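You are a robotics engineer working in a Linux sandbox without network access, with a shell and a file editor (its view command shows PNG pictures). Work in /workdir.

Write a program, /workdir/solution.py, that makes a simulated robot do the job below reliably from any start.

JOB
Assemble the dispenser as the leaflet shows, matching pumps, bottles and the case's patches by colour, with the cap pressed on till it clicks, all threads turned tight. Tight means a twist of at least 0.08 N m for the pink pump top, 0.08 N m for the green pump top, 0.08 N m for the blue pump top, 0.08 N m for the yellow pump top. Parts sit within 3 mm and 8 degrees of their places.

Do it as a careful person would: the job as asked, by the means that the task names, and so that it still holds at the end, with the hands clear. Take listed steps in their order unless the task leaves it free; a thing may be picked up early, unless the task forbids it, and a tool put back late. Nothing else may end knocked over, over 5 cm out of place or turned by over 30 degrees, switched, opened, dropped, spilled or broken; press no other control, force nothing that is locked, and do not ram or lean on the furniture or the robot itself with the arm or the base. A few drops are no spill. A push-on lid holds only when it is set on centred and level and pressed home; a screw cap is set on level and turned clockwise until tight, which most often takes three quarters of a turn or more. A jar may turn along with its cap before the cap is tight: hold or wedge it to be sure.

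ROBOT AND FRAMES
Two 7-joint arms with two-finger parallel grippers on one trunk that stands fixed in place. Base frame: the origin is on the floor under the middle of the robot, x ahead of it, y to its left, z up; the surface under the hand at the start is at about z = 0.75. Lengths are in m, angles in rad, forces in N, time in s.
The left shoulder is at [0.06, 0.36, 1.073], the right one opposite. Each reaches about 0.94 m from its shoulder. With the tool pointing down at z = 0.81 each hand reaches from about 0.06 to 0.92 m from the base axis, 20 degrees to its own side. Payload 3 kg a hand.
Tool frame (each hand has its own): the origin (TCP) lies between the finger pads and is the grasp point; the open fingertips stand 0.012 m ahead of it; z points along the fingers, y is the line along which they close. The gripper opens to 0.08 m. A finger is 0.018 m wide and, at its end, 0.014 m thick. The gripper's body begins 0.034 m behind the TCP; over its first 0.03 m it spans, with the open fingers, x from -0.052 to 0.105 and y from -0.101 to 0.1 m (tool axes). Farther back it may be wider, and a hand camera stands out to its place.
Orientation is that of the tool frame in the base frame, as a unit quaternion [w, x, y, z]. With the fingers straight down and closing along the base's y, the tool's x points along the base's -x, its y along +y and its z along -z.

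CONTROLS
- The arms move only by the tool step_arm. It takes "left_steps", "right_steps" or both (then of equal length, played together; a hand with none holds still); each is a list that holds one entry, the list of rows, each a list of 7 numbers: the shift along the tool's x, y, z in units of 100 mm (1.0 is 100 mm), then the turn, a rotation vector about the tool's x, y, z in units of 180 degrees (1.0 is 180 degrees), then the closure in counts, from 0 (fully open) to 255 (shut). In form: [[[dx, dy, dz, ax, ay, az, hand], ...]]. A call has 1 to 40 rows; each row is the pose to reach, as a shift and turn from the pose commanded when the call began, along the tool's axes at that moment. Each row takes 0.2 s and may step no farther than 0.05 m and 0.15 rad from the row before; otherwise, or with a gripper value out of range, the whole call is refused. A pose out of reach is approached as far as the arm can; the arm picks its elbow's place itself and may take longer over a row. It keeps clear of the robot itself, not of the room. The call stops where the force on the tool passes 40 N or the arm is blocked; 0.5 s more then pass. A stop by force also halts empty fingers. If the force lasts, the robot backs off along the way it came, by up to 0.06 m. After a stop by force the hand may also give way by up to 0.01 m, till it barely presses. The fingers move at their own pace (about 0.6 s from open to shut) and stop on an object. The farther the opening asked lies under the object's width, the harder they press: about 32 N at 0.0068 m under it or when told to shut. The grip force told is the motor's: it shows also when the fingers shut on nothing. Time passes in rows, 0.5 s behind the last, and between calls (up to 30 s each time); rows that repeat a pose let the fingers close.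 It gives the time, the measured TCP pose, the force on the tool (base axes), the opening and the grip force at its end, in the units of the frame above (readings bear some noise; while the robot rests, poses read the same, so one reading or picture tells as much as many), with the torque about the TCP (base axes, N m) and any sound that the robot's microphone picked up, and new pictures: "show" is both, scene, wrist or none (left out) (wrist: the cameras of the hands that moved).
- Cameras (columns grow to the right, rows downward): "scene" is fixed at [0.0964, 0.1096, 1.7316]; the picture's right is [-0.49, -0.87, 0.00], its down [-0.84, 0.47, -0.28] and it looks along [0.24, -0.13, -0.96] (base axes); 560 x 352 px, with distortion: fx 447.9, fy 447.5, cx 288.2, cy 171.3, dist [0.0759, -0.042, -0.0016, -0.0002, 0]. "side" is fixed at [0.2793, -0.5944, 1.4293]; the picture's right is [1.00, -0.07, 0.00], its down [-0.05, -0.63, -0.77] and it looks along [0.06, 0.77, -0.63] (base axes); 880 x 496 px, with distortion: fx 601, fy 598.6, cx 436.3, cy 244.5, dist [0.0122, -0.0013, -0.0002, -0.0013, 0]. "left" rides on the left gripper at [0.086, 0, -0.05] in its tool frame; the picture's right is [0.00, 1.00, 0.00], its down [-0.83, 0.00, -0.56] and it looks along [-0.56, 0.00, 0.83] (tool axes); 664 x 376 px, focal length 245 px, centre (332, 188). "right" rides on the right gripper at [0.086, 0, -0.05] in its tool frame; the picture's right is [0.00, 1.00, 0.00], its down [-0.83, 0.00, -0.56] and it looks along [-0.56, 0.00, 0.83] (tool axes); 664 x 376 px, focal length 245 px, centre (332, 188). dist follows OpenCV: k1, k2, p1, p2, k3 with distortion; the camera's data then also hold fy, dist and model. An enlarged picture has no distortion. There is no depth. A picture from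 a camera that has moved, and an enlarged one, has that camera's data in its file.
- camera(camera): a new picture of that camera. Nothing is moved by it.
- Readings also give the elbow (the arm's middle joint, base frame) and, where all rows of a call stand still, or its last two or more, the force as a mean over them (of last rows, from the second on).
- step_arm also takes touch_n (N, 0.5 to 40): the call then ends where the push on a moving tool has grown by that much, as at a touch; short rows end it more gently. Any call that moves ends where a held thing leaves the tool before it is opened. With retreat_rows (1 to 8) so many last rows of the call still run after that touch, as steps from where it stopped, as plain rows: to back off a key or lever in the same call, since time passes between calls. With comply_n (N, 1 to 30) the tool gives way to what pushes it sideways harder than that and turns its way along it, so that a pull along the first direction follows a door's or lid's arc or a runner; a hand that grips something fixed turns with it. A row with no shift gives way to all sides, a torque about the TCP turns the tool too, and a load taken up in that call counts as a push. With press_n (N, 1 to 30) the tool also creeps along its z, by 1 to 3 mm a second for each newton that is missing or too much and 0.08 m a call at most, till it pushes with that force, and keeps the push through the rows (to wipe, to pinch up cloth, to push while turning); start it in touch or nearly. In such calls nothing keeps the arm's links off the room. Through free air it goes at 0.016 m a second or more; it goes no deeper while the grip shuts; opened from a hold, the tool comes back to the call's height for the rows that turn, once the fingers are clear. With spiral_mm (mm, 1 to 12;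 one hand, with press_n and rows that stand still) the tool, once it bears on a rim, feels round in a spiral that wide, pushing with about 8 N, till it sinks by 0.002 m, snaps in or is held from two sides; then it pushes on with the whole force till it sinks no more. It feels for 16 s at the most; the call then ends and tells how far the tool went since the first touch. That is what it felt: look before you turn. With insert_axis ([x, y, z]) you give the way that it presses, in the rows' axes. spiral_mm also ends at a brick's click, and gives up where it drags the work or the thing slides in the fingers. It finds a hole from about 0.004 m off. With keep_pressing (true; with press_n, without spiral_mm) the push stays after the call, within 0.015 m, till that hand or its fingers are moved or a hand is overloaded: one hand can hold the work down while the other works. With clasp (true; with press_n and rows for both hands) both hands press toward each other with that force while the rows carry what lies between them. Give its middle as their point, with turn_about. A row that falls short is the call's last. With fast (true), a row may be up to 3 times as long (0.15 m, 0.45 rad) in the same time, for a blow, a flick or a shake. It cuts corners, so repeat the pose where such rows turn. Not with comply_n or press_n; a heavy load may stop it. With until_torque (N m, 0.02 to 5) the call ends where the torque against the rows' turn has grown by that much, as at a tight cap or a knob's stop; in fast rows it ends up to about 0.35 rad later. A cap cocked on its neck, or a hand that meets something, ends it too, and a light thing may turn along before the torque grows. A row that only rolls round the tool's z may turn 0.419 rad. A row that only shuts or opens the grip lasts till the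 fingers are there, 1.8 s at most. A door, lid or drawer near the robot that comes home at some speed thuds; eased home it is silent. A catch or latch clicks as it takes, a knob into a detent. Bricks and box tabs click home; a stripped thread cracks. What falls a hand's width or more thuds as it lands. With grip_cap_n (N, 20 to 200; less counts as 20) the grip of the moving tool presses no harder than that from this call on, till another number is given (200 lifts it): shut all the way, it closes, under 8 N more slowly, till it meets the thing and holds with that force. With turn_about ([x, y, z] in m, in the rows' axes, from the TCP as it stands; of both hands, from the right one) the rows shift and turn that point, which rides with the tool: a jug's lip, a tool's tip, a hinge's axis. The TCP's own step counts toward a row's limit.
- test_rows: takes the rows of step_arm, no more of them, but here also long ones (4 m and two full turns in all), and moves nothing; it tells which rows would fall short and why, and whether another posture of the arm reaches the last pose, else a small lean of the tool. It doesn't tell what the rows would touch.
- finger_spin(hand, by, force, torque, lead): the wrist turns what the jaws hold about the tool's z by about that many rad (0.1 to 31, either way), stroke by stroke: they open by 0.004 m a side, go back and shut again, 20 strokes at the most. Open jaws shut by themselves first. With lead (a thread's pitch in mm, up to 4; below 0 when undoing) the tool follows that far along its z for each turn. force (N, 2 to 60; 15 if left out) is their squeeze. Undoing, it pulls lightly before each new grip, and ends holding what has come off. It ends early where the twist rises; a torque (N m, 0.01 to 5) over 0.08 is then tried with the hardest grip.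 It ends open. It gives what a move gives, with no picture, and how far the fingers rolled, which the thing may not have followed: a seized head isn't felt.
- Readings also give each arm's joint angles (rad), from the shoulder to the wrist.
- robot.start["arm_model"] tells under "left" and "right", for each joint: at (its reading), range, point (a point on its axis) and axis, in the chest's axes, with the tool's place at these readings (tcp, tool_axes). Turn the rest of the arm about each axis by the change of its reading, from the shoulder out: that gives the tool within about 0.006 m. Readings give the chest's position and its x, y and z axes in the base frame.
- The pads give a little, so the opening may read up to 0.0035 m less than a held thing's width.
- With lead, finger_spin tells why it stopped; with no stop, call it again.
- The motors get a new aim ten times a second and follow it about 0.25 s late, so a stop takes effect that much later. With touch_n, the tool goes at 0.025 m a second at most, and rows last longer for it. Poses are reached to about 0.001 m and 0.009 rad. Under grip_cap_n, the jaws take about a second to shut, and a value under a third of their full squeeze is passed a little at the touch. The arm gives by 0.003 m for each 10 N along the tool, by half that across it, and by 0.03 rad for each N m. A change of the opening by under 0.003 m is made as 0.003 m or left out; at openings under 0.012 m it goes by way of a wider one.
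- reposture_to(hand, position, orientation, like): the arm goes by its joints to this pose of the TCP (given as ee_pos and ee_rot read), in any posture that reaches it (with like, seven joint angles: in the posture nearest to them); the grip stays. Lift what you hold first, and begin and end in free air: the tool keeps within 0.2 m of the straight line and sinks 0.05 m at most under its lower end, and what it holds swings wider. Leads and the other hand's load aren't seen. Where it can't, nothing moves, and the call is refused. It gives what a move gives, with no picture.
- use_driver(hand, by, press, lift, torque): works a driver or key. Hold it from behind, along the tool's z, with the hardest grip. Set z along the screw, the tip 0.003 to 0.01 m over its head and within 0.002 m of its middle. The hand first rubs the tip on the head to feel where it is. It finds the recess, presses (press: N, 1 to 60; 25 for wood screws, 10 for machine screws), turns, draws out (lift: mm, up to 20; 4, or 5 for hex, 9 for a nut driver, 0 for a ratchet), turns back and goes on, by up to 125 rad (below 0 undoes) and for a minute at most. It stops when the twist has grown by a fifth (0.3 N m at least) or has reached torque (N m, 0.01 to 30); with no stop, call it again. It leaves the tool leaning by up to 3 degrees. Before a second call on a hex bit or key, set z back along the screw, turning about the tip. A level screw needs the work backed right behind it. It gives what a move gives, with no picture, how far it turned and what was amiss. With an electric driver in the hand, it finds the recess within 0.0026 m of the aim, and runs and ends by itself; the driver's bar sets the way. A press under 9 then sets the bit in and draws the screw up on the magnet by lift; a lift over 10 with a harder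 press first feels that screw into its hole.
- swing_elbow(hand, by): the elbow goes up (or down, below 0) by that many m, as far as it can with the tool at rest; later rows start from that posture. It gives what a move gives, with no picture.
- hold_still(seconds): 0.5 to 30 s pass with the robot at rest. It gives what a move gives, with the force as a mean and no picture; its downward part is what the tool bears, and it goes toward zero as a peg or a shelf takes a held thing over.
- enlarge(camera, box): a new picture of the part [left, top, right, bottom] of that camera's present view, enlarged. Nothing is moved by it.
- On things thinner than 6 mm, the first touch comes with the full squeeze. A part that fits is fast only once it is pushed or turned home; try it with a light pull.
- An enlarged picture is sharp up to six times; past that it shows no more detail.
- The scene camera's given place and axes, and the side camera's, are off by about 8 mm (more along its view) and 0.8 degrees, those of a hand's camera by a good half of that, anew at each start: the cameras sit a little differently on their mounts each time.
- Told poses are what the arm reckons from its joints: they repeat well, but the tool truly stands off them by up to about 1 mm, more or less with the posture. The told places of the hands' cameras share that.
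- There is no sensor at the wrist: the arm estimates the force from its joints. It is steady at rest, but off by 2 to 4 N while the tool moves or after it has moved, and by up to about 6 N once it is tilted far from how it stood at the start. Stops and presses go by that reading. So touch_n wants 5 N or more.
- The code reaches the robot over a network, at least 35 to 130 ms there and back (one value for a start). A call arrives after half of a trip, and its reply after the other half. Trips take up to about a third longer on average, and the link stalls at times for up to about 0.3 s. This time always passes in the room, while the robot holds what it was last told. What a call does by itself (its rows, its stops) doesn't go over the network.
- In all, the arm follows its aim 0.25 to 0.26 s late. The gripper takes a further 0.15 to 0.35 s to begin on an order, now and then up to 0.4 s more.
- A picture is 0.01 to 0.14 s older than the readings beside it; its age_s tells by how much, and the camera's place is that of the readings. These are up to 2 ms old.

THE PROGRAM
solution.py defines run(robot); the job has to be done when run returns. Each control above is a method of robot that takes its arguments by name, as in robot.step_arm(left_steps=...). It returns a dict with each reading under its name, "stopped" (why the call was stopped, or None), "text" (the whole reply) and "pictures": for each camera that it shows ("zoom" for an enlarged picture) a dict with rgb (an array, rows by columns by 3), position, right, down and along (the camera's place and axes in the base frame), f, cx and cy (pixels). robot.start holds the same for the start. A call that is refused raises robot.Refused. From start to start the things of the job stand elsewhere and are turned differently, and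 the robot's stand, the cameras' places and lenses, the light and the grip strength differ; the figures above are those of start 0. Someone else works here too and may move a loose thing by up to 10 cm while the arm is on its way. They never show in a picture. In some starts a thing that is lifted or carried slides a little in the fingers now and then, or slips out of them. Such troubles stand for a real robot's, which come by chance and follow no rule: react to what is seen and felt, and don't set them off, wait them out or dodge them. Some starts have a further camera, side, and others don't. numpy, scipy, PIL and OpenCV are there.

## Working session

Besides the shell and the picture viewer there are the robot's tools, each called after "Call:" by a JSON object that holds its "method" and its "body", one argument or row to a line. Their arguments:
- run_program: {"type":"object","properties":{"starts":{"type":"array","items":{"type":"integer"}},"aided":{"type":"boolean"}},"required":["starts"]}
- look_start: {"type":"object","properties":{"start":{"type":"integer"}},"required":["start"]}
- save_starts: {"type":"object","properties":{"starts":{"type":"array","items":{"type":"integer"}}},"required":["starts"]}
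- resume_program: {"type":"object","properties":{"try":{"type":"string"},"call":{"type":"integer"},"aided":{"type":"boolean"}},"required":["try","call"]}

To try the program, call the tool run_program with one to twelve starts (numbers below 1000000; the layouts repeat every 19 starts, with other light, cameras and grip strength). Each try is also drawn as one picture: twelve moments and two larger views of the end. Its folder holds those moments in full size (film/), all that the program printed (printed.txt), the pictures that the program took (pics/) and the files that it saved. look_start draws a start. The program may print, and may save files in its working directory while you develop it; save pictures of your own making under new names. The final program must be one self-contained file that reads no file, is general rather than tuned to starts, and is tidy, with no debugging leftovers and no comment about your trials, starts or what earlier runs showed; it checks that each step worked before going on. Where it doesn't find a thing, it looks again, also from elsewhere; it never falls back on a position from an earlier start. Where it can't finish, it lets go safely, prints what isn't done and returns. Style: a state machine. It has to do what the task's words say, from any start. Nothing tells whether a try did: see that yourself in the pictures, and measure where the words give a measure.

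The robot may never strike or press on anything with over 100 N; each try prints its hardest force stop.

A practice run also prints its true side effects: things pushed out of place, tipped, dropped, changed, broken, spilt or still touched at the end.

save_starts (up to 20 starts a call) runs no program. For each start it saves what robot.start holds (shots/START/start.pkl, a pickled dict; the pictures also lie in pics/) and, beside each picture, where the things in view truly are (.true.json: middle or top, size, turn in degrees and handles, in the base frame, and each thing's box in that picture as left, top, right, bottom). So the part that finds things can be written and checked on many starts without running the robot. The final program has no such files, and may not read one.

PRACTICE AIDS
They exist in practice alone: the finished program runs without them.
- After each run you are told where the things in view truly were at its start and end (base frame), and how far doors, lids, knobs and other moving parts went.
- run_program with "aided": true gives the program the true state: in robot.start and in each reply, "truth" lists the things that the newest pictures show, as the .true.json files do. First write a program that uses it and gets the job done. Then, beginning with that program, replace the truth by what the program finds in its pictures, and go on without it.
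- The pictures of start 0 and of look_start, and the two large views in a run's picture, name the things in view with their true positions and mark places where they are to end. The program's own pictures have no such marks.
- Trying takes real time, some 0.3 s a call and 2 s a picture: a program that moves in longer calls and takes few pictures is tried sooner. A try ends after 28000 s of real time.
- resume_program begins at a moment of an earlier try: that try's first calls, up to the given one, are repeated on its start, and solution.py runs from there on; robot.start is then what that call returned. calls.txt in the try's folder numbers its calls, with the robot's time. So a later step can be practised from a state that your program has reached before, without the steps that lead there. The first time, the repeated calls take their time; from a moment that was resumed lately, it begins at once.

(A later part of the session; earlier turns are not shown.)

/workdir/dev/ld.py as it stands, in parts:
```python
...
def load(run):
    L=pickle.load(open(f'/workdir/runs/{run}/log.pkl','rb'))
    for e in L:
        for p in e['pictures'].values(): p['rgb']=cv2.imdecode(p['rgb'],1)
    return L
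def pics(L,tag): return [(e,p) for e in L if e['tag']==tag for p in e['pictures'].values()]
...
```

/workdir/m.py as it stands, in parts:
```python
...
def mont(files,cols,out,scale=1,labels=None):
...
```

View /workdir/v1.png

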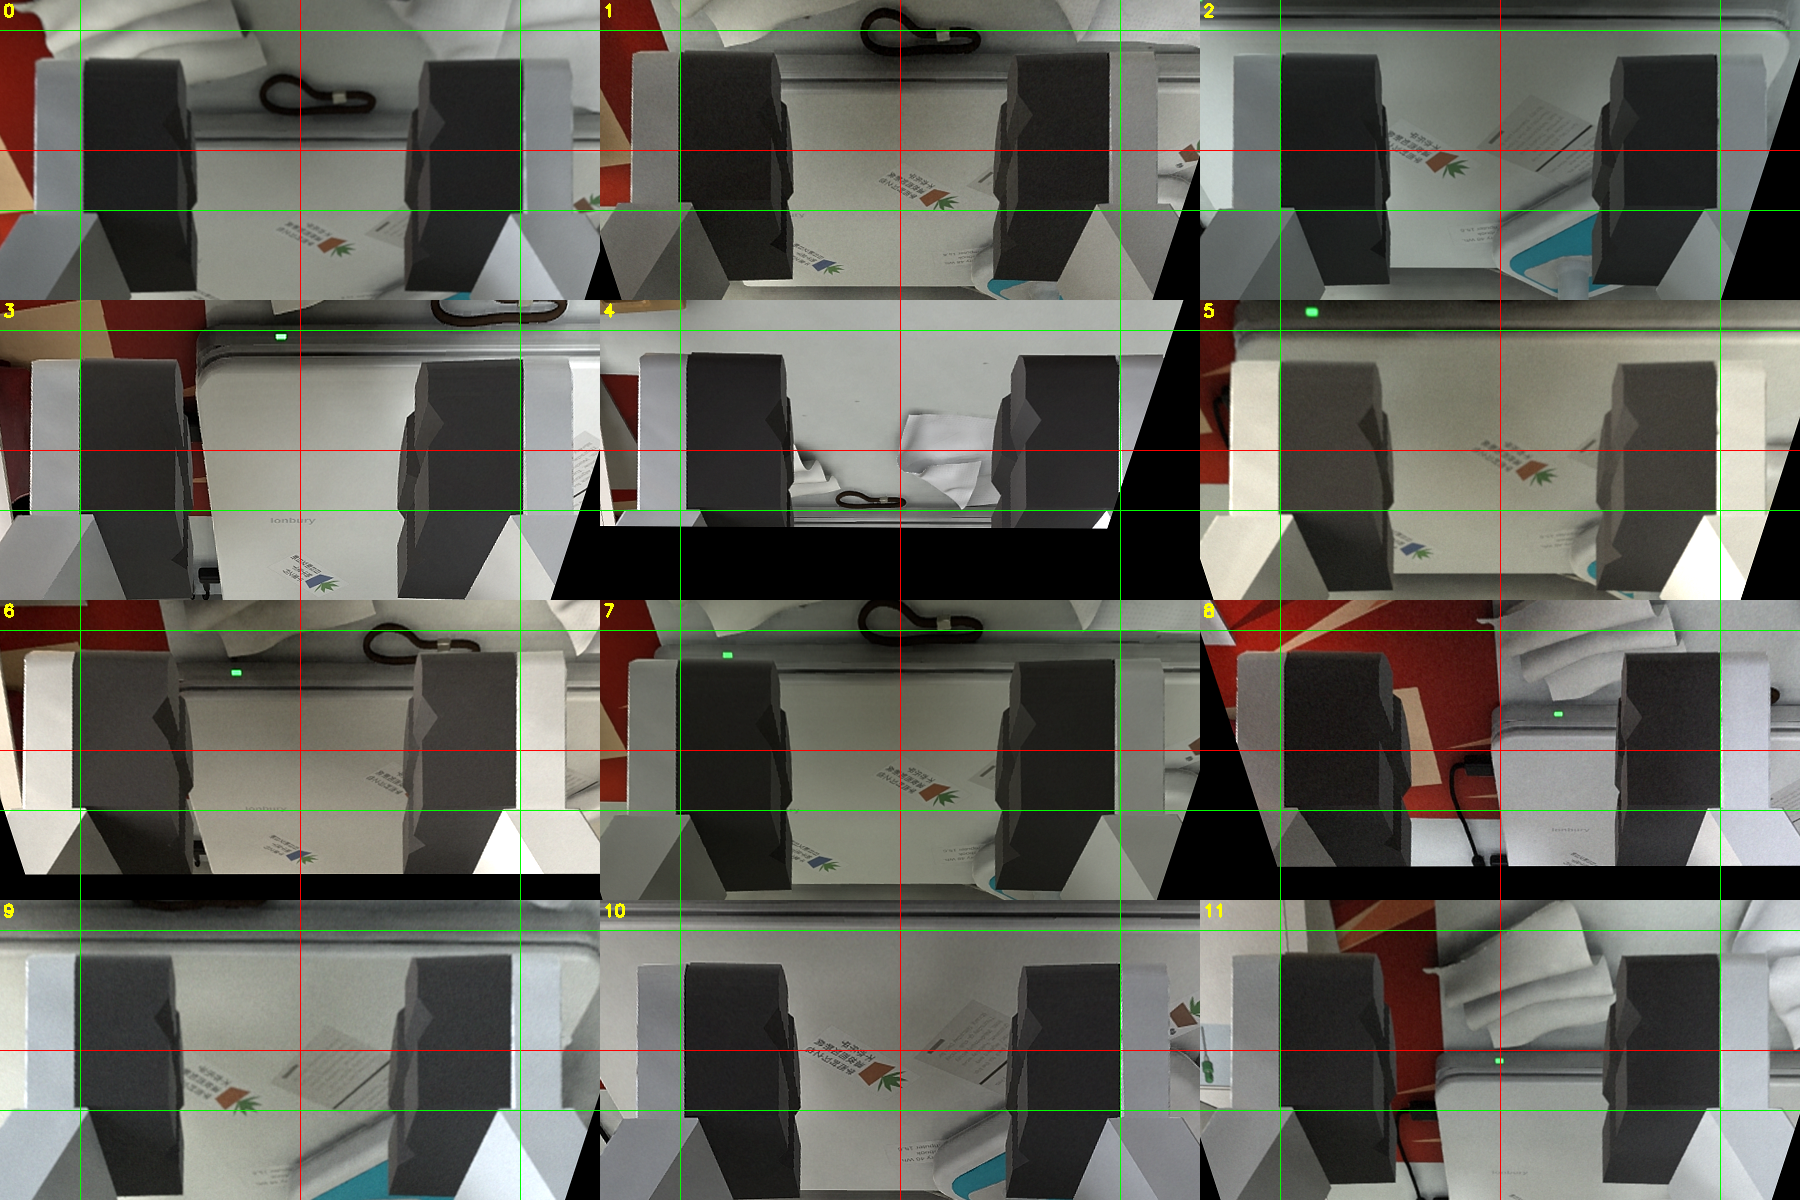

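```bash
cd /workdir; ls; ls dev runs; cat dev/xlib.py; cat dev/p0.py; cat dev/ld.py; cat m.py
```

```text
cal009.pkl
dev
m.py
pics
runs
shots
solution.py
start0
t1.py
t2.py
t3.py
t4.py
t5.py
v1.png
v2.png
v3.png
dev:
e1.py
e2.py
e3.py
e4.py
e5.py
e6.py
ld.py
mk.sh
p0.py
xlib.py

runs:
002_start0
003_start16
004_start0
005_start0
006_start0
007_start0
008_start0
009_start1
009_start12
009_start14
009_start17
009_start18
009_start2
009_start4
009_start5
009_start6
009_start7
009_start8
009_start9
import numpy as np, cv2, pickle, time
from scipy.spatial.transform import Rotation as Rot
np.set_printoptions(precision=4,suppress=True,linewidth=200)
RD=np.diag([-1.,1,-1])
def Rz(a): return Rot.from_rotvec([0,0,a]).as_matrix()
def Ry(a): return Rot.from_rotvec([0,a,0]).as_matrix()
def Rx(a): return Rot.from_rotvec([a,0,0]).as_matrix()
def down(yaw=0,pitch=0): return Rz(np.radians(yaw))@RD@Ry(np.radians(pitch))
def R_of(q): return Rot.from_quat([q[1],q[2],q[3],q[0]]).as_matrix()
C0=Rot.from_matrix(np.array([[0,1,0],[-0.8267,0,-0.5626],[-0.5626,0,0.8267]]).T).as_matrix(); c0=np.array([0.0862,0,-0.0507])
class X:
    def __init__(s,robot):
        s.off={h:(np.zeros(3),np.eye(3)) for h in ('left','right')}; s.robot=robot; s.r=robot.start; s.log=[]; s.cl={'left':0,'right':0}; s.truth={}
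        s.take(robot.start,'start')
        for h in s.cl: s.cl[h]=0 if s.r[h+'_grip_width']>0.078 else 255
    def take(s,r,tag=''):
        if 'left_ee_pos' in r: s.r=r
        for c,p in r.get('pictures',{}).items():
            c=getattr(s,'zc',None) if c=='zoom' else c
            if c in s.off:
                R=Rot.from_matrix(np.c_[p['right'],p['down'],p['along']]).as_matrix()@C0.T
                s.off[c]=(p['position']-R@c0-s.r[c+'_ee_pos'],R@R_of(s.r[c+'_ee_rot']).T)
        for t in r.get('truth',[]): s.truth[t['name']]=t
        e={k:v for k,v in s.r.items() if k not in('pictures','text','truth','arm_model')}
        e['pictures']={k:dict(v,rgb=cv2.imencode('.png',v['rgb'])[1]) for k,v in r.get('pictures',{}).items()}
        e['tag']=tag; e['truth']=r.get('truth'); s.log.append(e)
        return r
    def save(s): pickle.dump(s.log,open('log.pkl','wb'))
    def pose(s,h): return np.array(s.r[h+'_ee_pos'])+s.off[h][0],s.off[h][1]@R_of(s.r[h+'_ee_rot'])
    def rows(s,h,p,R,cl,step,ang,hold=0):
        p0,R0=s.pose(h); d=R0.T@(np.array(p)-p0); w=Rot.from_matrix(R0.T@R).as_rotvec()
        n=max(1,int(np.ceil(max(np.linalg.norm(d)/step,np.linalg.norm(w)/ang))))
        rr=[[*(d*k/n*10),*(w*k/n/np.pi),cl] for k in range(1,n+1)]
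        rr+= [rr[-1]]*hold
        return [[float(x) for x in r] for r in rr]
    def go(s,h,p=None,R=None,cl=None,step=0.04,ang=0.14,hold=0,say=False,**kw):
        p0,R0=s.pose(h)
        p=p0 if p is None else np.array(p); R=R0 if R is None else R
        if cl is not None: s.cl[h]=cl
        while True:
            rr=s.rows(h,p,R,s.cl[h],step,ang,hold)
            r=s.take(s.robot.step_arm(**{h+'_steps':[rr[:40]]},**kw),'go')
            if len(rr)<=40 or r['stopped']: break
        if r['stopped'] or say: s.say(h,r,p,R)
        return r
    def say(s,h,r,p=None,R=None):
        p1,R1=s.pose(h)
        ex={k:v for k,v in r.items() if not k.startswith(('left_','right_','chest','pictures','text','truth','head','left joints','right joints','time_s'))}
        print('t=%.1f'%r['time_s'],h,p1,'' if p is None else 'err %s %s'%(((p1-p)*1e3).round(1),np.degrees(Rot.from_matrix(R1@R.T).as_rotvec()).round(2)),'F',r[h+'_wrist_force'],'T',r[h+'_ft_torque'],'w',r[h+'_grip_width'],r[h+'_gripper_force'],ex)
    def width(s,h,w,**kw):
        s.cl[h]=int(np.clip(round(255*(1-w/0.08)),0,255))
        r=s.take(s.robot.step_arm(**{h+'_steps':[[[0,0,0,0,0,0,s.cl[h]]]]},**kw),'grip'); return r
    def cam(s,c,tag=''): return s.take(s.robot.camera(camera=c),tag or c)['pictures'][c]
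    def zoom(s,c,box,tag=''):
        s.zc=c
        return s.take(s.robot.enlarge(camera=c,box=[int(b) for b in box]),tag or 'zoom '+c)['pictures']['zoom']
    def zoom_at(s,h,P,k,tag=''):
        p,R=s.pose(h); q=R.T@(np.array(P)-p)-[0.086,0,-0.0507]
        z=q@[-0.5628,0,0.8266]; u=332+245.2*q[1]/z; v=188+245.2*(q@[-0.8266,0,-0.5628])/z
        a,b=332/k,188/k; u=np.clip(u,a,664-a); v=np.clip(v,b,376-b)
        return s.zoom(h,[u-a,v-b,u+a,v+b],tag)
    def look(s,h,P,d,yaw,pitch=0,**kw):
        R=down(yaw,pitch); c=np.array(P)-d*(R@[-0.5628,0,0.8266])
        return s.go(h,c-R@[0.086,0,-0.0507],R,**kw)
    def T(s,n):
        k=[k for k in s.truth if n in k][0]; return s.truth[k]
    def tell(s,*names):
        for n in names:
            t=s.T(n); print('   truth',t['name'],t['centre'],t.get('yaw'),t.get('tilt'),t.get('foot_top_z'))
import itertools, cv2, numpy as np
from scipy.optimize import least_squares
from scipy.spatial.transform import Rotation as Rot
MOUNT_POS=np.array([0.0862,0,-0.0507])
MOUNT_ROT=Rot.from_matrix(np.array([[0,1,0],[-0.8267,0,-0.5626],[-0.5626,0,0.8267]]).T).as_matrix()
def turn(v): return Rot.from_rotvec(v).as_matrix()
class View:
    def __init__(s,pic,mount):
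        s.rgb=pic['rgb']; s.f=pic['f']; s.c=np.array([pic['cx'],pic['cy']])-0.5
        s.told_pos=np.array(pic['position']); s.told_rot=Rot.from_matrix(np.c_[pic['right'],pic['down'],pic['along']]).as_matrix()
        s.tool_rot=s.told_rot@MOUNT_ROT.T; s.tool_pos=s.told_pos-s.tool_rot@MOUNT_POS
        s.set_mount(mount)
    def set_mount(s,m):
        s.pos=s.told_pos+s.told_rot@m[:3]; s.rot=s.told_rot@turn(m[3:])
    def project(s,P):
        q=(P-s.pos)@s.rot
        return q[...,:2]/np.maximum(q[...,2:],1e-3)*s.f+s.c
    def rays(s,uv):
        d=np.concatenate([(np.asarray(uv,float)-s.c)/s.f,np.ones(np.shape(uv)[:-1]+(1,))],-1)@s.rot.T
        return d/np.linalg.norm(d,axis=-1,keepdims=True)
def match(views):
    sift=cv2.SIFT_create(1500,contrastThreshold=0.02,enable_precise_upscale=True)
    F=[]
    for v in views:
        k,d=sift.detectAndCompute(cv2.cvtColor(v.rgb,cv2.COLOR_RGB2GRAY),None)
        F.append((np.array([a.pt for a in k]),d))
    M=[]
    for i,j in itertools.combinations(range(len(views)),2):
        if np.linalg.norm(views[i].told_pos-views[j].told_pos)<0.02: continue
        for a,b in cv2.BFMatcher().knnMatch(F[i][1],F[j][1],k=2):
            if a.distance<0.75*b.distance:
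                M.append((i,j,*(F[i][0][a.queryIdx]-views[i].c)/views[i].f,1,*(F[j][0][a.trainIdx]-views[j].c)/views[j].f,1))
    return np.array(M)
def calib(views,M):
    I,J=M[:,:2].T.astype(int); P0=np.array([v.told_pos for v in views]); R0=np.array([v.told_rot for v in views]); f=np.array([v.f for v in views])
    def res(x):
        P=P0+R0@x[:3]; R=R0@turn(x[3:])
        a=np.einsum('nij,nj->ni',R[I],M[:,2:5]); b=np.einsum('nij,nj->ni',R[J],M[:,5:8]); t=P[J]-P[I]
        ta=np.cross(t,a); tb=np.cross(t,b)
        ea=np.einsum('nij,ni->nj',R[J],ta)[:,:2]/f[J,None]; eb=np.einsum('nij,ni->nj',R[I],tb)[:,:2]/f[I,None]
        return (ta*b).sum(1)/np.sqrt((ea**2).sum(1)+(eb**2).sum(1))
    x=np.zeros(6)
    for sc in (4,1,0.3): x=least_squares(res,x,loss='cauchy',f_scale=sc,x_scale=0.001).x
    return x,res(x)
import pickle,cv2,numpy as np,sys
sys.path.insert(0,'/workdir'); sys.path.insert(0,'/workdir/dev')
from m import mont
from xlib import *
def load(run):
    L=pickle.load(open(f'/workdir/runs/{run}/log.pkl','rb'))
    for e in L:
        for p in e['pictures'].values(): p['rgb']=cv2.imdecode(p['rgb'],1)
    return L
def pics(L,tag): return [(e,p) for e in L if e['tag']==tag for p in e['pictures'].values()]
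bgr=lambda p:np.ascontiguousarray(p['rgb'][...,::-1])
import cv2,numpy as np,sys
def mont(files,cols,out,scale=1,labels=None):
    ims=[cv2.imread(f) if isinstance(f,str) else f for f in files]
    ims=[cv2.resize(i,None,fx=scale,fy=scale,interpolation=cv2.INTER_CUBIC if scale>1 else cv2.INTER_AREA) for i in ims]
    h=max(i.shape[0] for i in ims);w=max(i.shape[1] for i in ims)
    rows=(len(ims)+cols-1)//cols
    M=np.zeros((rows*h,cols*w,3),np.uint8)
    for k,i in enumerate(ims):
        r,c=divmod(k,cols);M[r*h:r*h+i.shape[0],c*w:c*w+i.shape[1]]=i
        cv2.putText(M,str(labels[k] if labels else k),(c*w+3,r*h+16),0,0.55,(0,255,255),2)
    cv2.imwrite(out,M)
```

View /workdir/start0/pics/000_side.png

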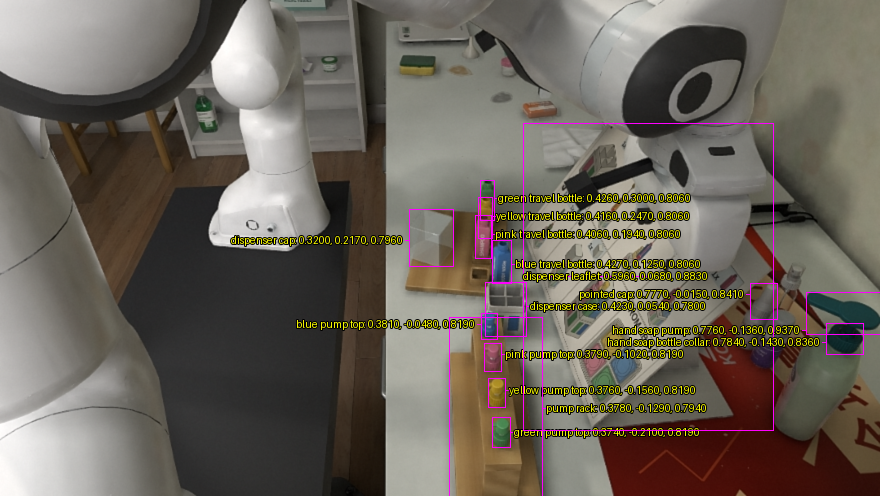

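```bash
cd /workdir; cat > t1.py <<'E'
from dev.ld import *
S=[1,2,4,5,6,7,8,9,12,14,17,18]
ims=[]
for s in S:
    L=load(f'009_start{s}'); ims.append(bgr(pics(L,'over')[0][1]))
mont(ims,3,'v1.png',1,S)
L=load('005_start0')
print([(e['tag'],list(e['pictures'])) for e in L if e['pictures']])
E
python t1.py; cat dev/e3.py | head -80
```

```text
[('start', ['scene', 'right', 'left', 'side']), ('cal', ['left']), ('case', ['zoom']), ('cal', ['left']), ('case', ['zoom']), ('cal', ['left']), ('case', ['zoom']), ('cal', ['left']), ('case', ['zoom']), ('cal', ['left']), ('neck', ['zoom']), ('bottle', ['zoom']), ('socket', ['zoom']), ('cal', ['left']), ('neck', ['zoom']), ('bottle', ['zoom']), ('socket', ['zoom']), ('cal', ['left']), ('neck', ['zoom']), ('bottle', ['zoom']), ('socket', ['zoom']), ('cal', ['left']), ('cap', ['zoom']), ('cal', ['left']), ('cap', ['zoom']), ('cal', ['left']), ('cap', ['zoom']), ('pre', ['left']), ('held', ['zoom']), ('held', ['zoom']), ('held', ['left']), ('held', ['zoom']), ('left', ['left']), ('side', ['right']), ('left', ['left']), ('side', ['zoom']), ('side', ['zoom']), ('side', ['zoom']), ('left', ['left']), ('side', ['zoom']), ('ins', ['left']), ('ins', ['zoom'])]
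def run(robot):
    x=X(robot); h='left'; x.cam(h)
    yb=np.array(x.T('yellow travel')['centre']); P=lambda z:[yb[0],yb[1],z]
    def st(tag):
        x.zoom_at(h,P(0.855),3,'s'); print(tag); x.tell('yellow pump','yellow travel','board')
    x.go(h,P(0.885),down(0),step=0.02,touch_n=6,say=True); st('in')
    x.go(h,P(0.85),down(0),step=0.003,touch_n=6,say=True); st('touch')
    x.say(h,x.width(h,0.032)); st('released')
    z=x.T('yellow pump')['foot_top_z'][1]-0.033+0.016
    x.go(h,P(z),down(0),say=True)
    for i in range(8):
        r=x.take(robot.finger_spin(hand=h,by=1.5,force=15,torque=0.12,lead=2.5)); x.say(h,r); st('spin %d'%i)
        if i==0: print(r['text'])
    x.save()
```

View /workdir/v1.png

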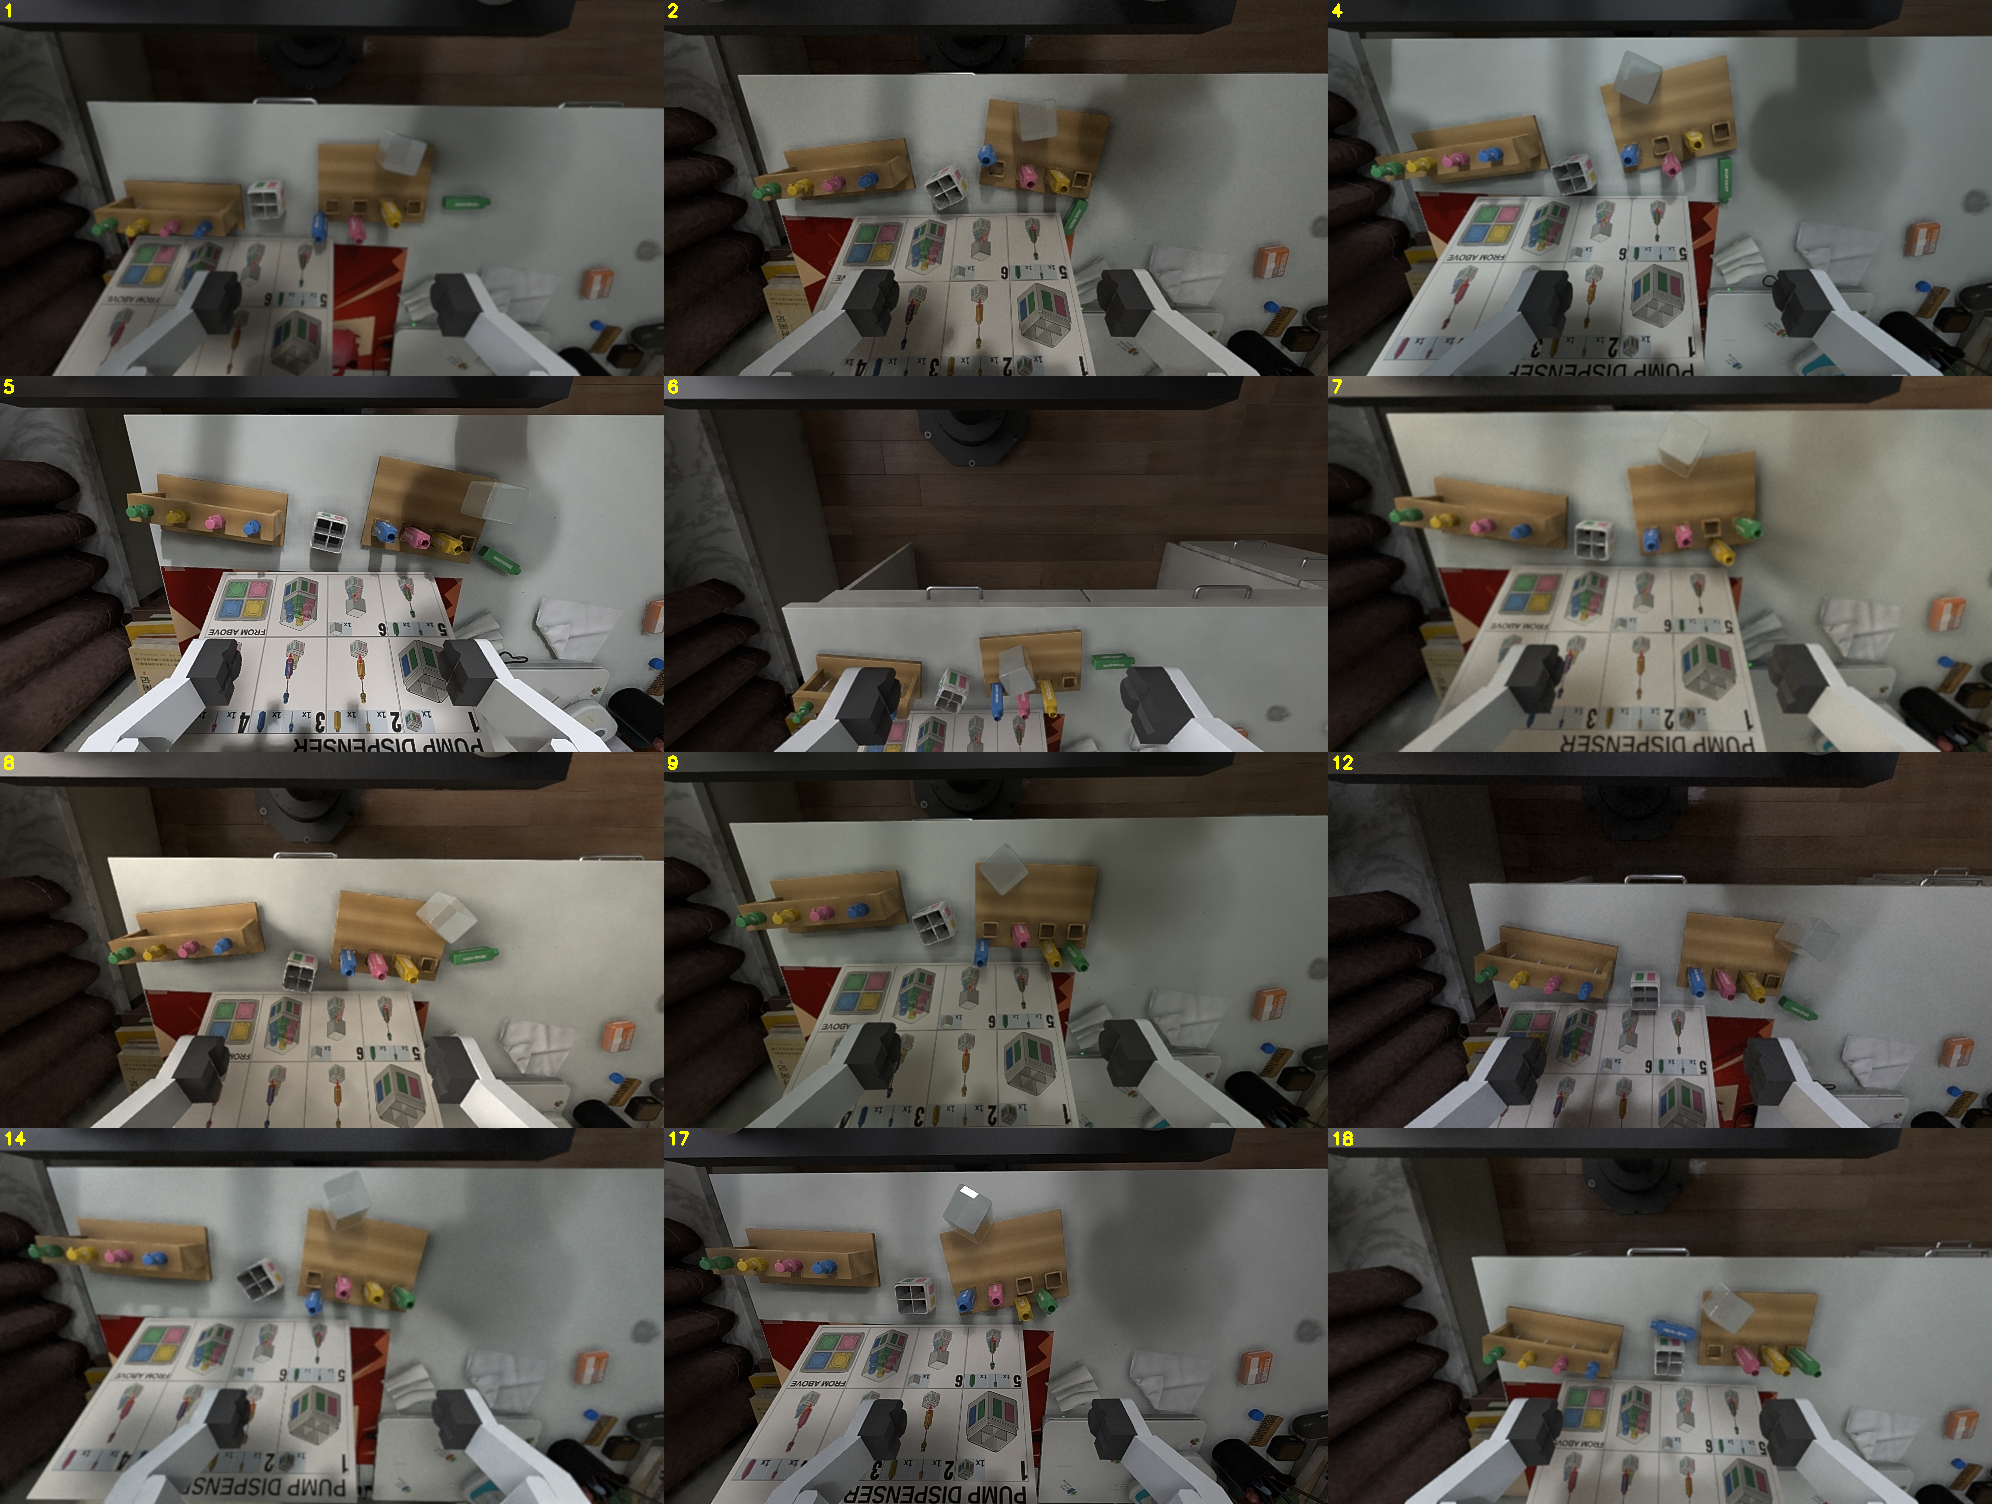

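```bash
cd /workdir; cat > t1.py <<'E'
from dev.ld import *
L=load('005_start0')
ims=[];lab=[]
for t in ['case','neck','bottle','socket','cap','held','side','ins']:
    for e,p in pics(L,t):
        ims.append(bgr(p)); lab.append(t+' %d'%p['f'])
mont(ims[:16],3,'v1.png',1,lab[:16]); mont(ims[16:],3,'v2.png',1,lab[16:])
for t in L[0]['truth']: print(t)
E
python t1.py; cat dev/e2.py
```

```text
{'name': 'dispenser case', 'centre': [0.423, 0.054, 0.78], 'size': [0.058, 0.058, 0.06], 'yaw': -96.0, 'tilt': 0, 'foot_top_z': [0.75, 0.81]}
{'name': 'pink travel bottle', 'centre': [0.406, 0.194, 0.806], 'size': [0.023, 0.023, 0.089], 'yaw': -101.0, 'tilt': 0, 'foot_top_z': [0.762, 0.851]}
{'name': 'green travel bottle', 'centre': [0.426, 0.3, 0.806], 'size': [0.023, 0.023, 0.089], 'yaw': -101.0, 'tilt': 0, 'foot_top_z': [0.762, 0.851]}
{'name': 'blue travel bottle', 'centre': [0.427, 0.125, 0.806], 'size': [0.023, 0.023, 0.089], 'yaw': 100.0, 'tilt': 0, 'foot_top_z': [0.762, 0.851]}
{'name': 'yellow travel bottle', 'centre': [0.416, 0.247, 0.806], 'size': [0.023, 0.023, 0.089], 'yaw': -101.0, 'tilt': 0, 'foot_top_z': [0.762, 0.851]}
{'name': 'pink pump top', 'centre': [0.379, -0.102, 0.819], 'size': [0.02, 0.02, 0.103], 'yaw': -93.0, 'tilt': 0, 'foot_top_z': [0.768, 0.871]}
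{'name': 'green pump top', 'centre': [0.374, -0.21, 0.819], 'size': [0.02, 0.02, 0.103], 'yaw': -93.0, 'tilt': 0, 'foot_top_z': [0.768, 0.871]}
{'name': 'blue pump top', 'centre': [0.381, -0.048, 0.819], 'size': [0.02, 0.02, 0.103], 'yaw': -93.0, 'tilt': 0, 'foot_top_z': [0.768, 0.871]}
{'name': 'yellow pump top', 'centre': [0.376, -0.156, 0.819], 'size': [0.02, 0.02, 0.103], 'yaw': -93.0, 'tilt': 0, 'foot_top_z': [0.768, 0.871]}
{'name': 'dispenser cap', 'centre': [0.32, 0.217, 0.796], 'size': [0.058, 0.058, 0.069], 'yaw': -120.0, 'tilt': 0, 'foot_top_z': [0.762, 0.831]}
{'name': 'hand soap pump', 'centre': [0.776, -0.136, 0.937], 'handles': [[0.784, -0.143, 0.943]], 'moves': 'slides', 'axis': [0.0, 0.0, -1.0], 'now': -0.0, 'shut_open': [0.0, 0.013]}
{'name': 'dispenser leaflet', 'centre': [0.596, 0.068, 0.883], 'size': [0.42, 0.193, 0.265], 'yaw': -88.0, 'tilt': 0, 'foot_top_z': [0.75, 1.016]}
{'name': 'hand soap bottle collar', 'centre': [0.784, -0.143, 0.836], 'size': [0.033, 0.032, 0.156], 'yaw': -132.0, 'tilt': 0, 'foot_top_z': [0.758, 0.914]}
{'name': 'pump rack', 'centre': [0.378, -0.129, 0.794], 'size': [0.23, 0.1, 0.088], 'yaw': -93.0, 'tilt': 0, 'foot_top_z': [0.75, 0.838]}
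{'name': 'crumpled tissue', 'centre': [0.672, 0.369, 0.757], 'corners': [[0.738, 0.349, 0.756], [0.703, 0.436, 0.755], [0.605, 0.382, 0.76], [0.658, 0.305, 0.758]], 'top_z': 0.769, 'own_corners': [[0.605, 0.382, 0.76], [0.658, 0.305, 0.758], [0.738, 0.349, 0.756], [0.703, 0.436, 0.755]], 'lies_open': 0.74}
{'name': 'pointed cap', 'centre': [0.777, -0.015, 0.841], 'size': [0.026, 0.025, 0.054], 'yaw': -90.0, 'tilt': 0, 'foot_top_z': [0.814, 0.868]}
def run(robot):
    x=X(robot)
    x.go('right',[0.35,-0.45,1.05],down(0))
    h='left'
    x.go(h,[0.35,0.3,1.05],down(0))
    case=np.array(x.T('case')['centre']); yb=np.array(x.T('yellow travel')['centre']); yp=np.array(x.T('yellow pump')['centre']); cap=np.array(x.T('dispenser cap')['centre'])
    bb=np.array(x.T('blue travel')['centre'])
    # top-down and oblique views
    for yaw,pitch,d in ((0,30,0.22),(-90,10,0.22),(0,-20,0.25),(60,0,0.24)):
        x.look(h,case+[0,0,0.02],d,yaw,pitch); x.cam(h,'cal'); x.zoom_at(h,case+[0,0,0.01],3,'case')
    for yaw,pitch,d in ((0,30,0.22),(-90,10,0.24),(0,-15,0.25)):
        x.look(h,bb+[-0.02,0,0.02],d,yaw,pitch); x.cam(h,'cal'); x.zoom_at(h,bb+[0,0,0.04],6,'neck'); x.zoom_at(h,bb,2.5,'bottle'); x.zoom_at(h,[0.396,0.141,0.77],6,'socket')
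    for yaw,pitch,d in ((0,30,0.22),(-90,0,0.22),(0,-15,0.24)):
        x.look(h,cap+[0,0,0.02],d,yaw,pitch); x.cam(h,'cal'); x.zoom_at(h,cap,2.3,'cap')
    x.go(h,[0.35,0.0,1.02],down(0))
    x.go(h,[yp[0],yp[1],0.90],down(-3),cl=130); x.cam(h,'pre')
    x.go(h,[yp[0],yp[1],0.8525],down(-3),step=0.02,say=True); x.go(h,[yp[0],yp[1],0.8525],down(-3),say=True); x.zoom_at(h,[yp[0],yp[1],0.85],3,'held')
    x.say(h,x.width(h,0.0)); x.zoom_at(h,[yp[0],yp[1],0.85],3,'held')
    x.go(h,[yp[0],yp[1],0.96],down(-3),step=0.02,say=True); x.cam(h,'held'); x.zoom_at(h,[yp[0],yp[1],0.92],2.5,'held')
    x.tell('yellow pump','rack')
    x.go(h,[0.38,0.0,1.08],down(-90),say=True); x.cam(h)
    x.go('right',[0.38,-0.25,1.1],down(90,0)); x.go('right',[0.38,-0.16,1.14],down(90,-45),say=True); x.cam('right','side')
    x.go(h,[0.38,0.0,1.08],down(0),say=True); x.cam(h)
    x.zoom_at('right',[0.38,0,1.04],3,'side'); x.zoom_at('right',[0.38,0,1.07],6,'side'); x.zoom_at('right',[0.38,0,1.02],6,'side')
    x.go(h,[0.38,0.0,1.08],down(-90),say=True); x.cam(h);x.zoom_at('right',[0.38,0,1.075],6,'side')
    x.tell('yellow pump')
    x.go('right',[0.35,-0.45,1.1],down(90,0))
    x.go(h,[yb[0],yb[1],0.95],down(0),say=True); x.cam(h,'ins')
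    x.go(h,[yb[0],yb[1],0.94],down(0),say=True); x.zoom_at(h,[yb[0],yb[1],0.86],4,'ins')
    x.tell('yellow pump','yellow travel')
    x.save()
```

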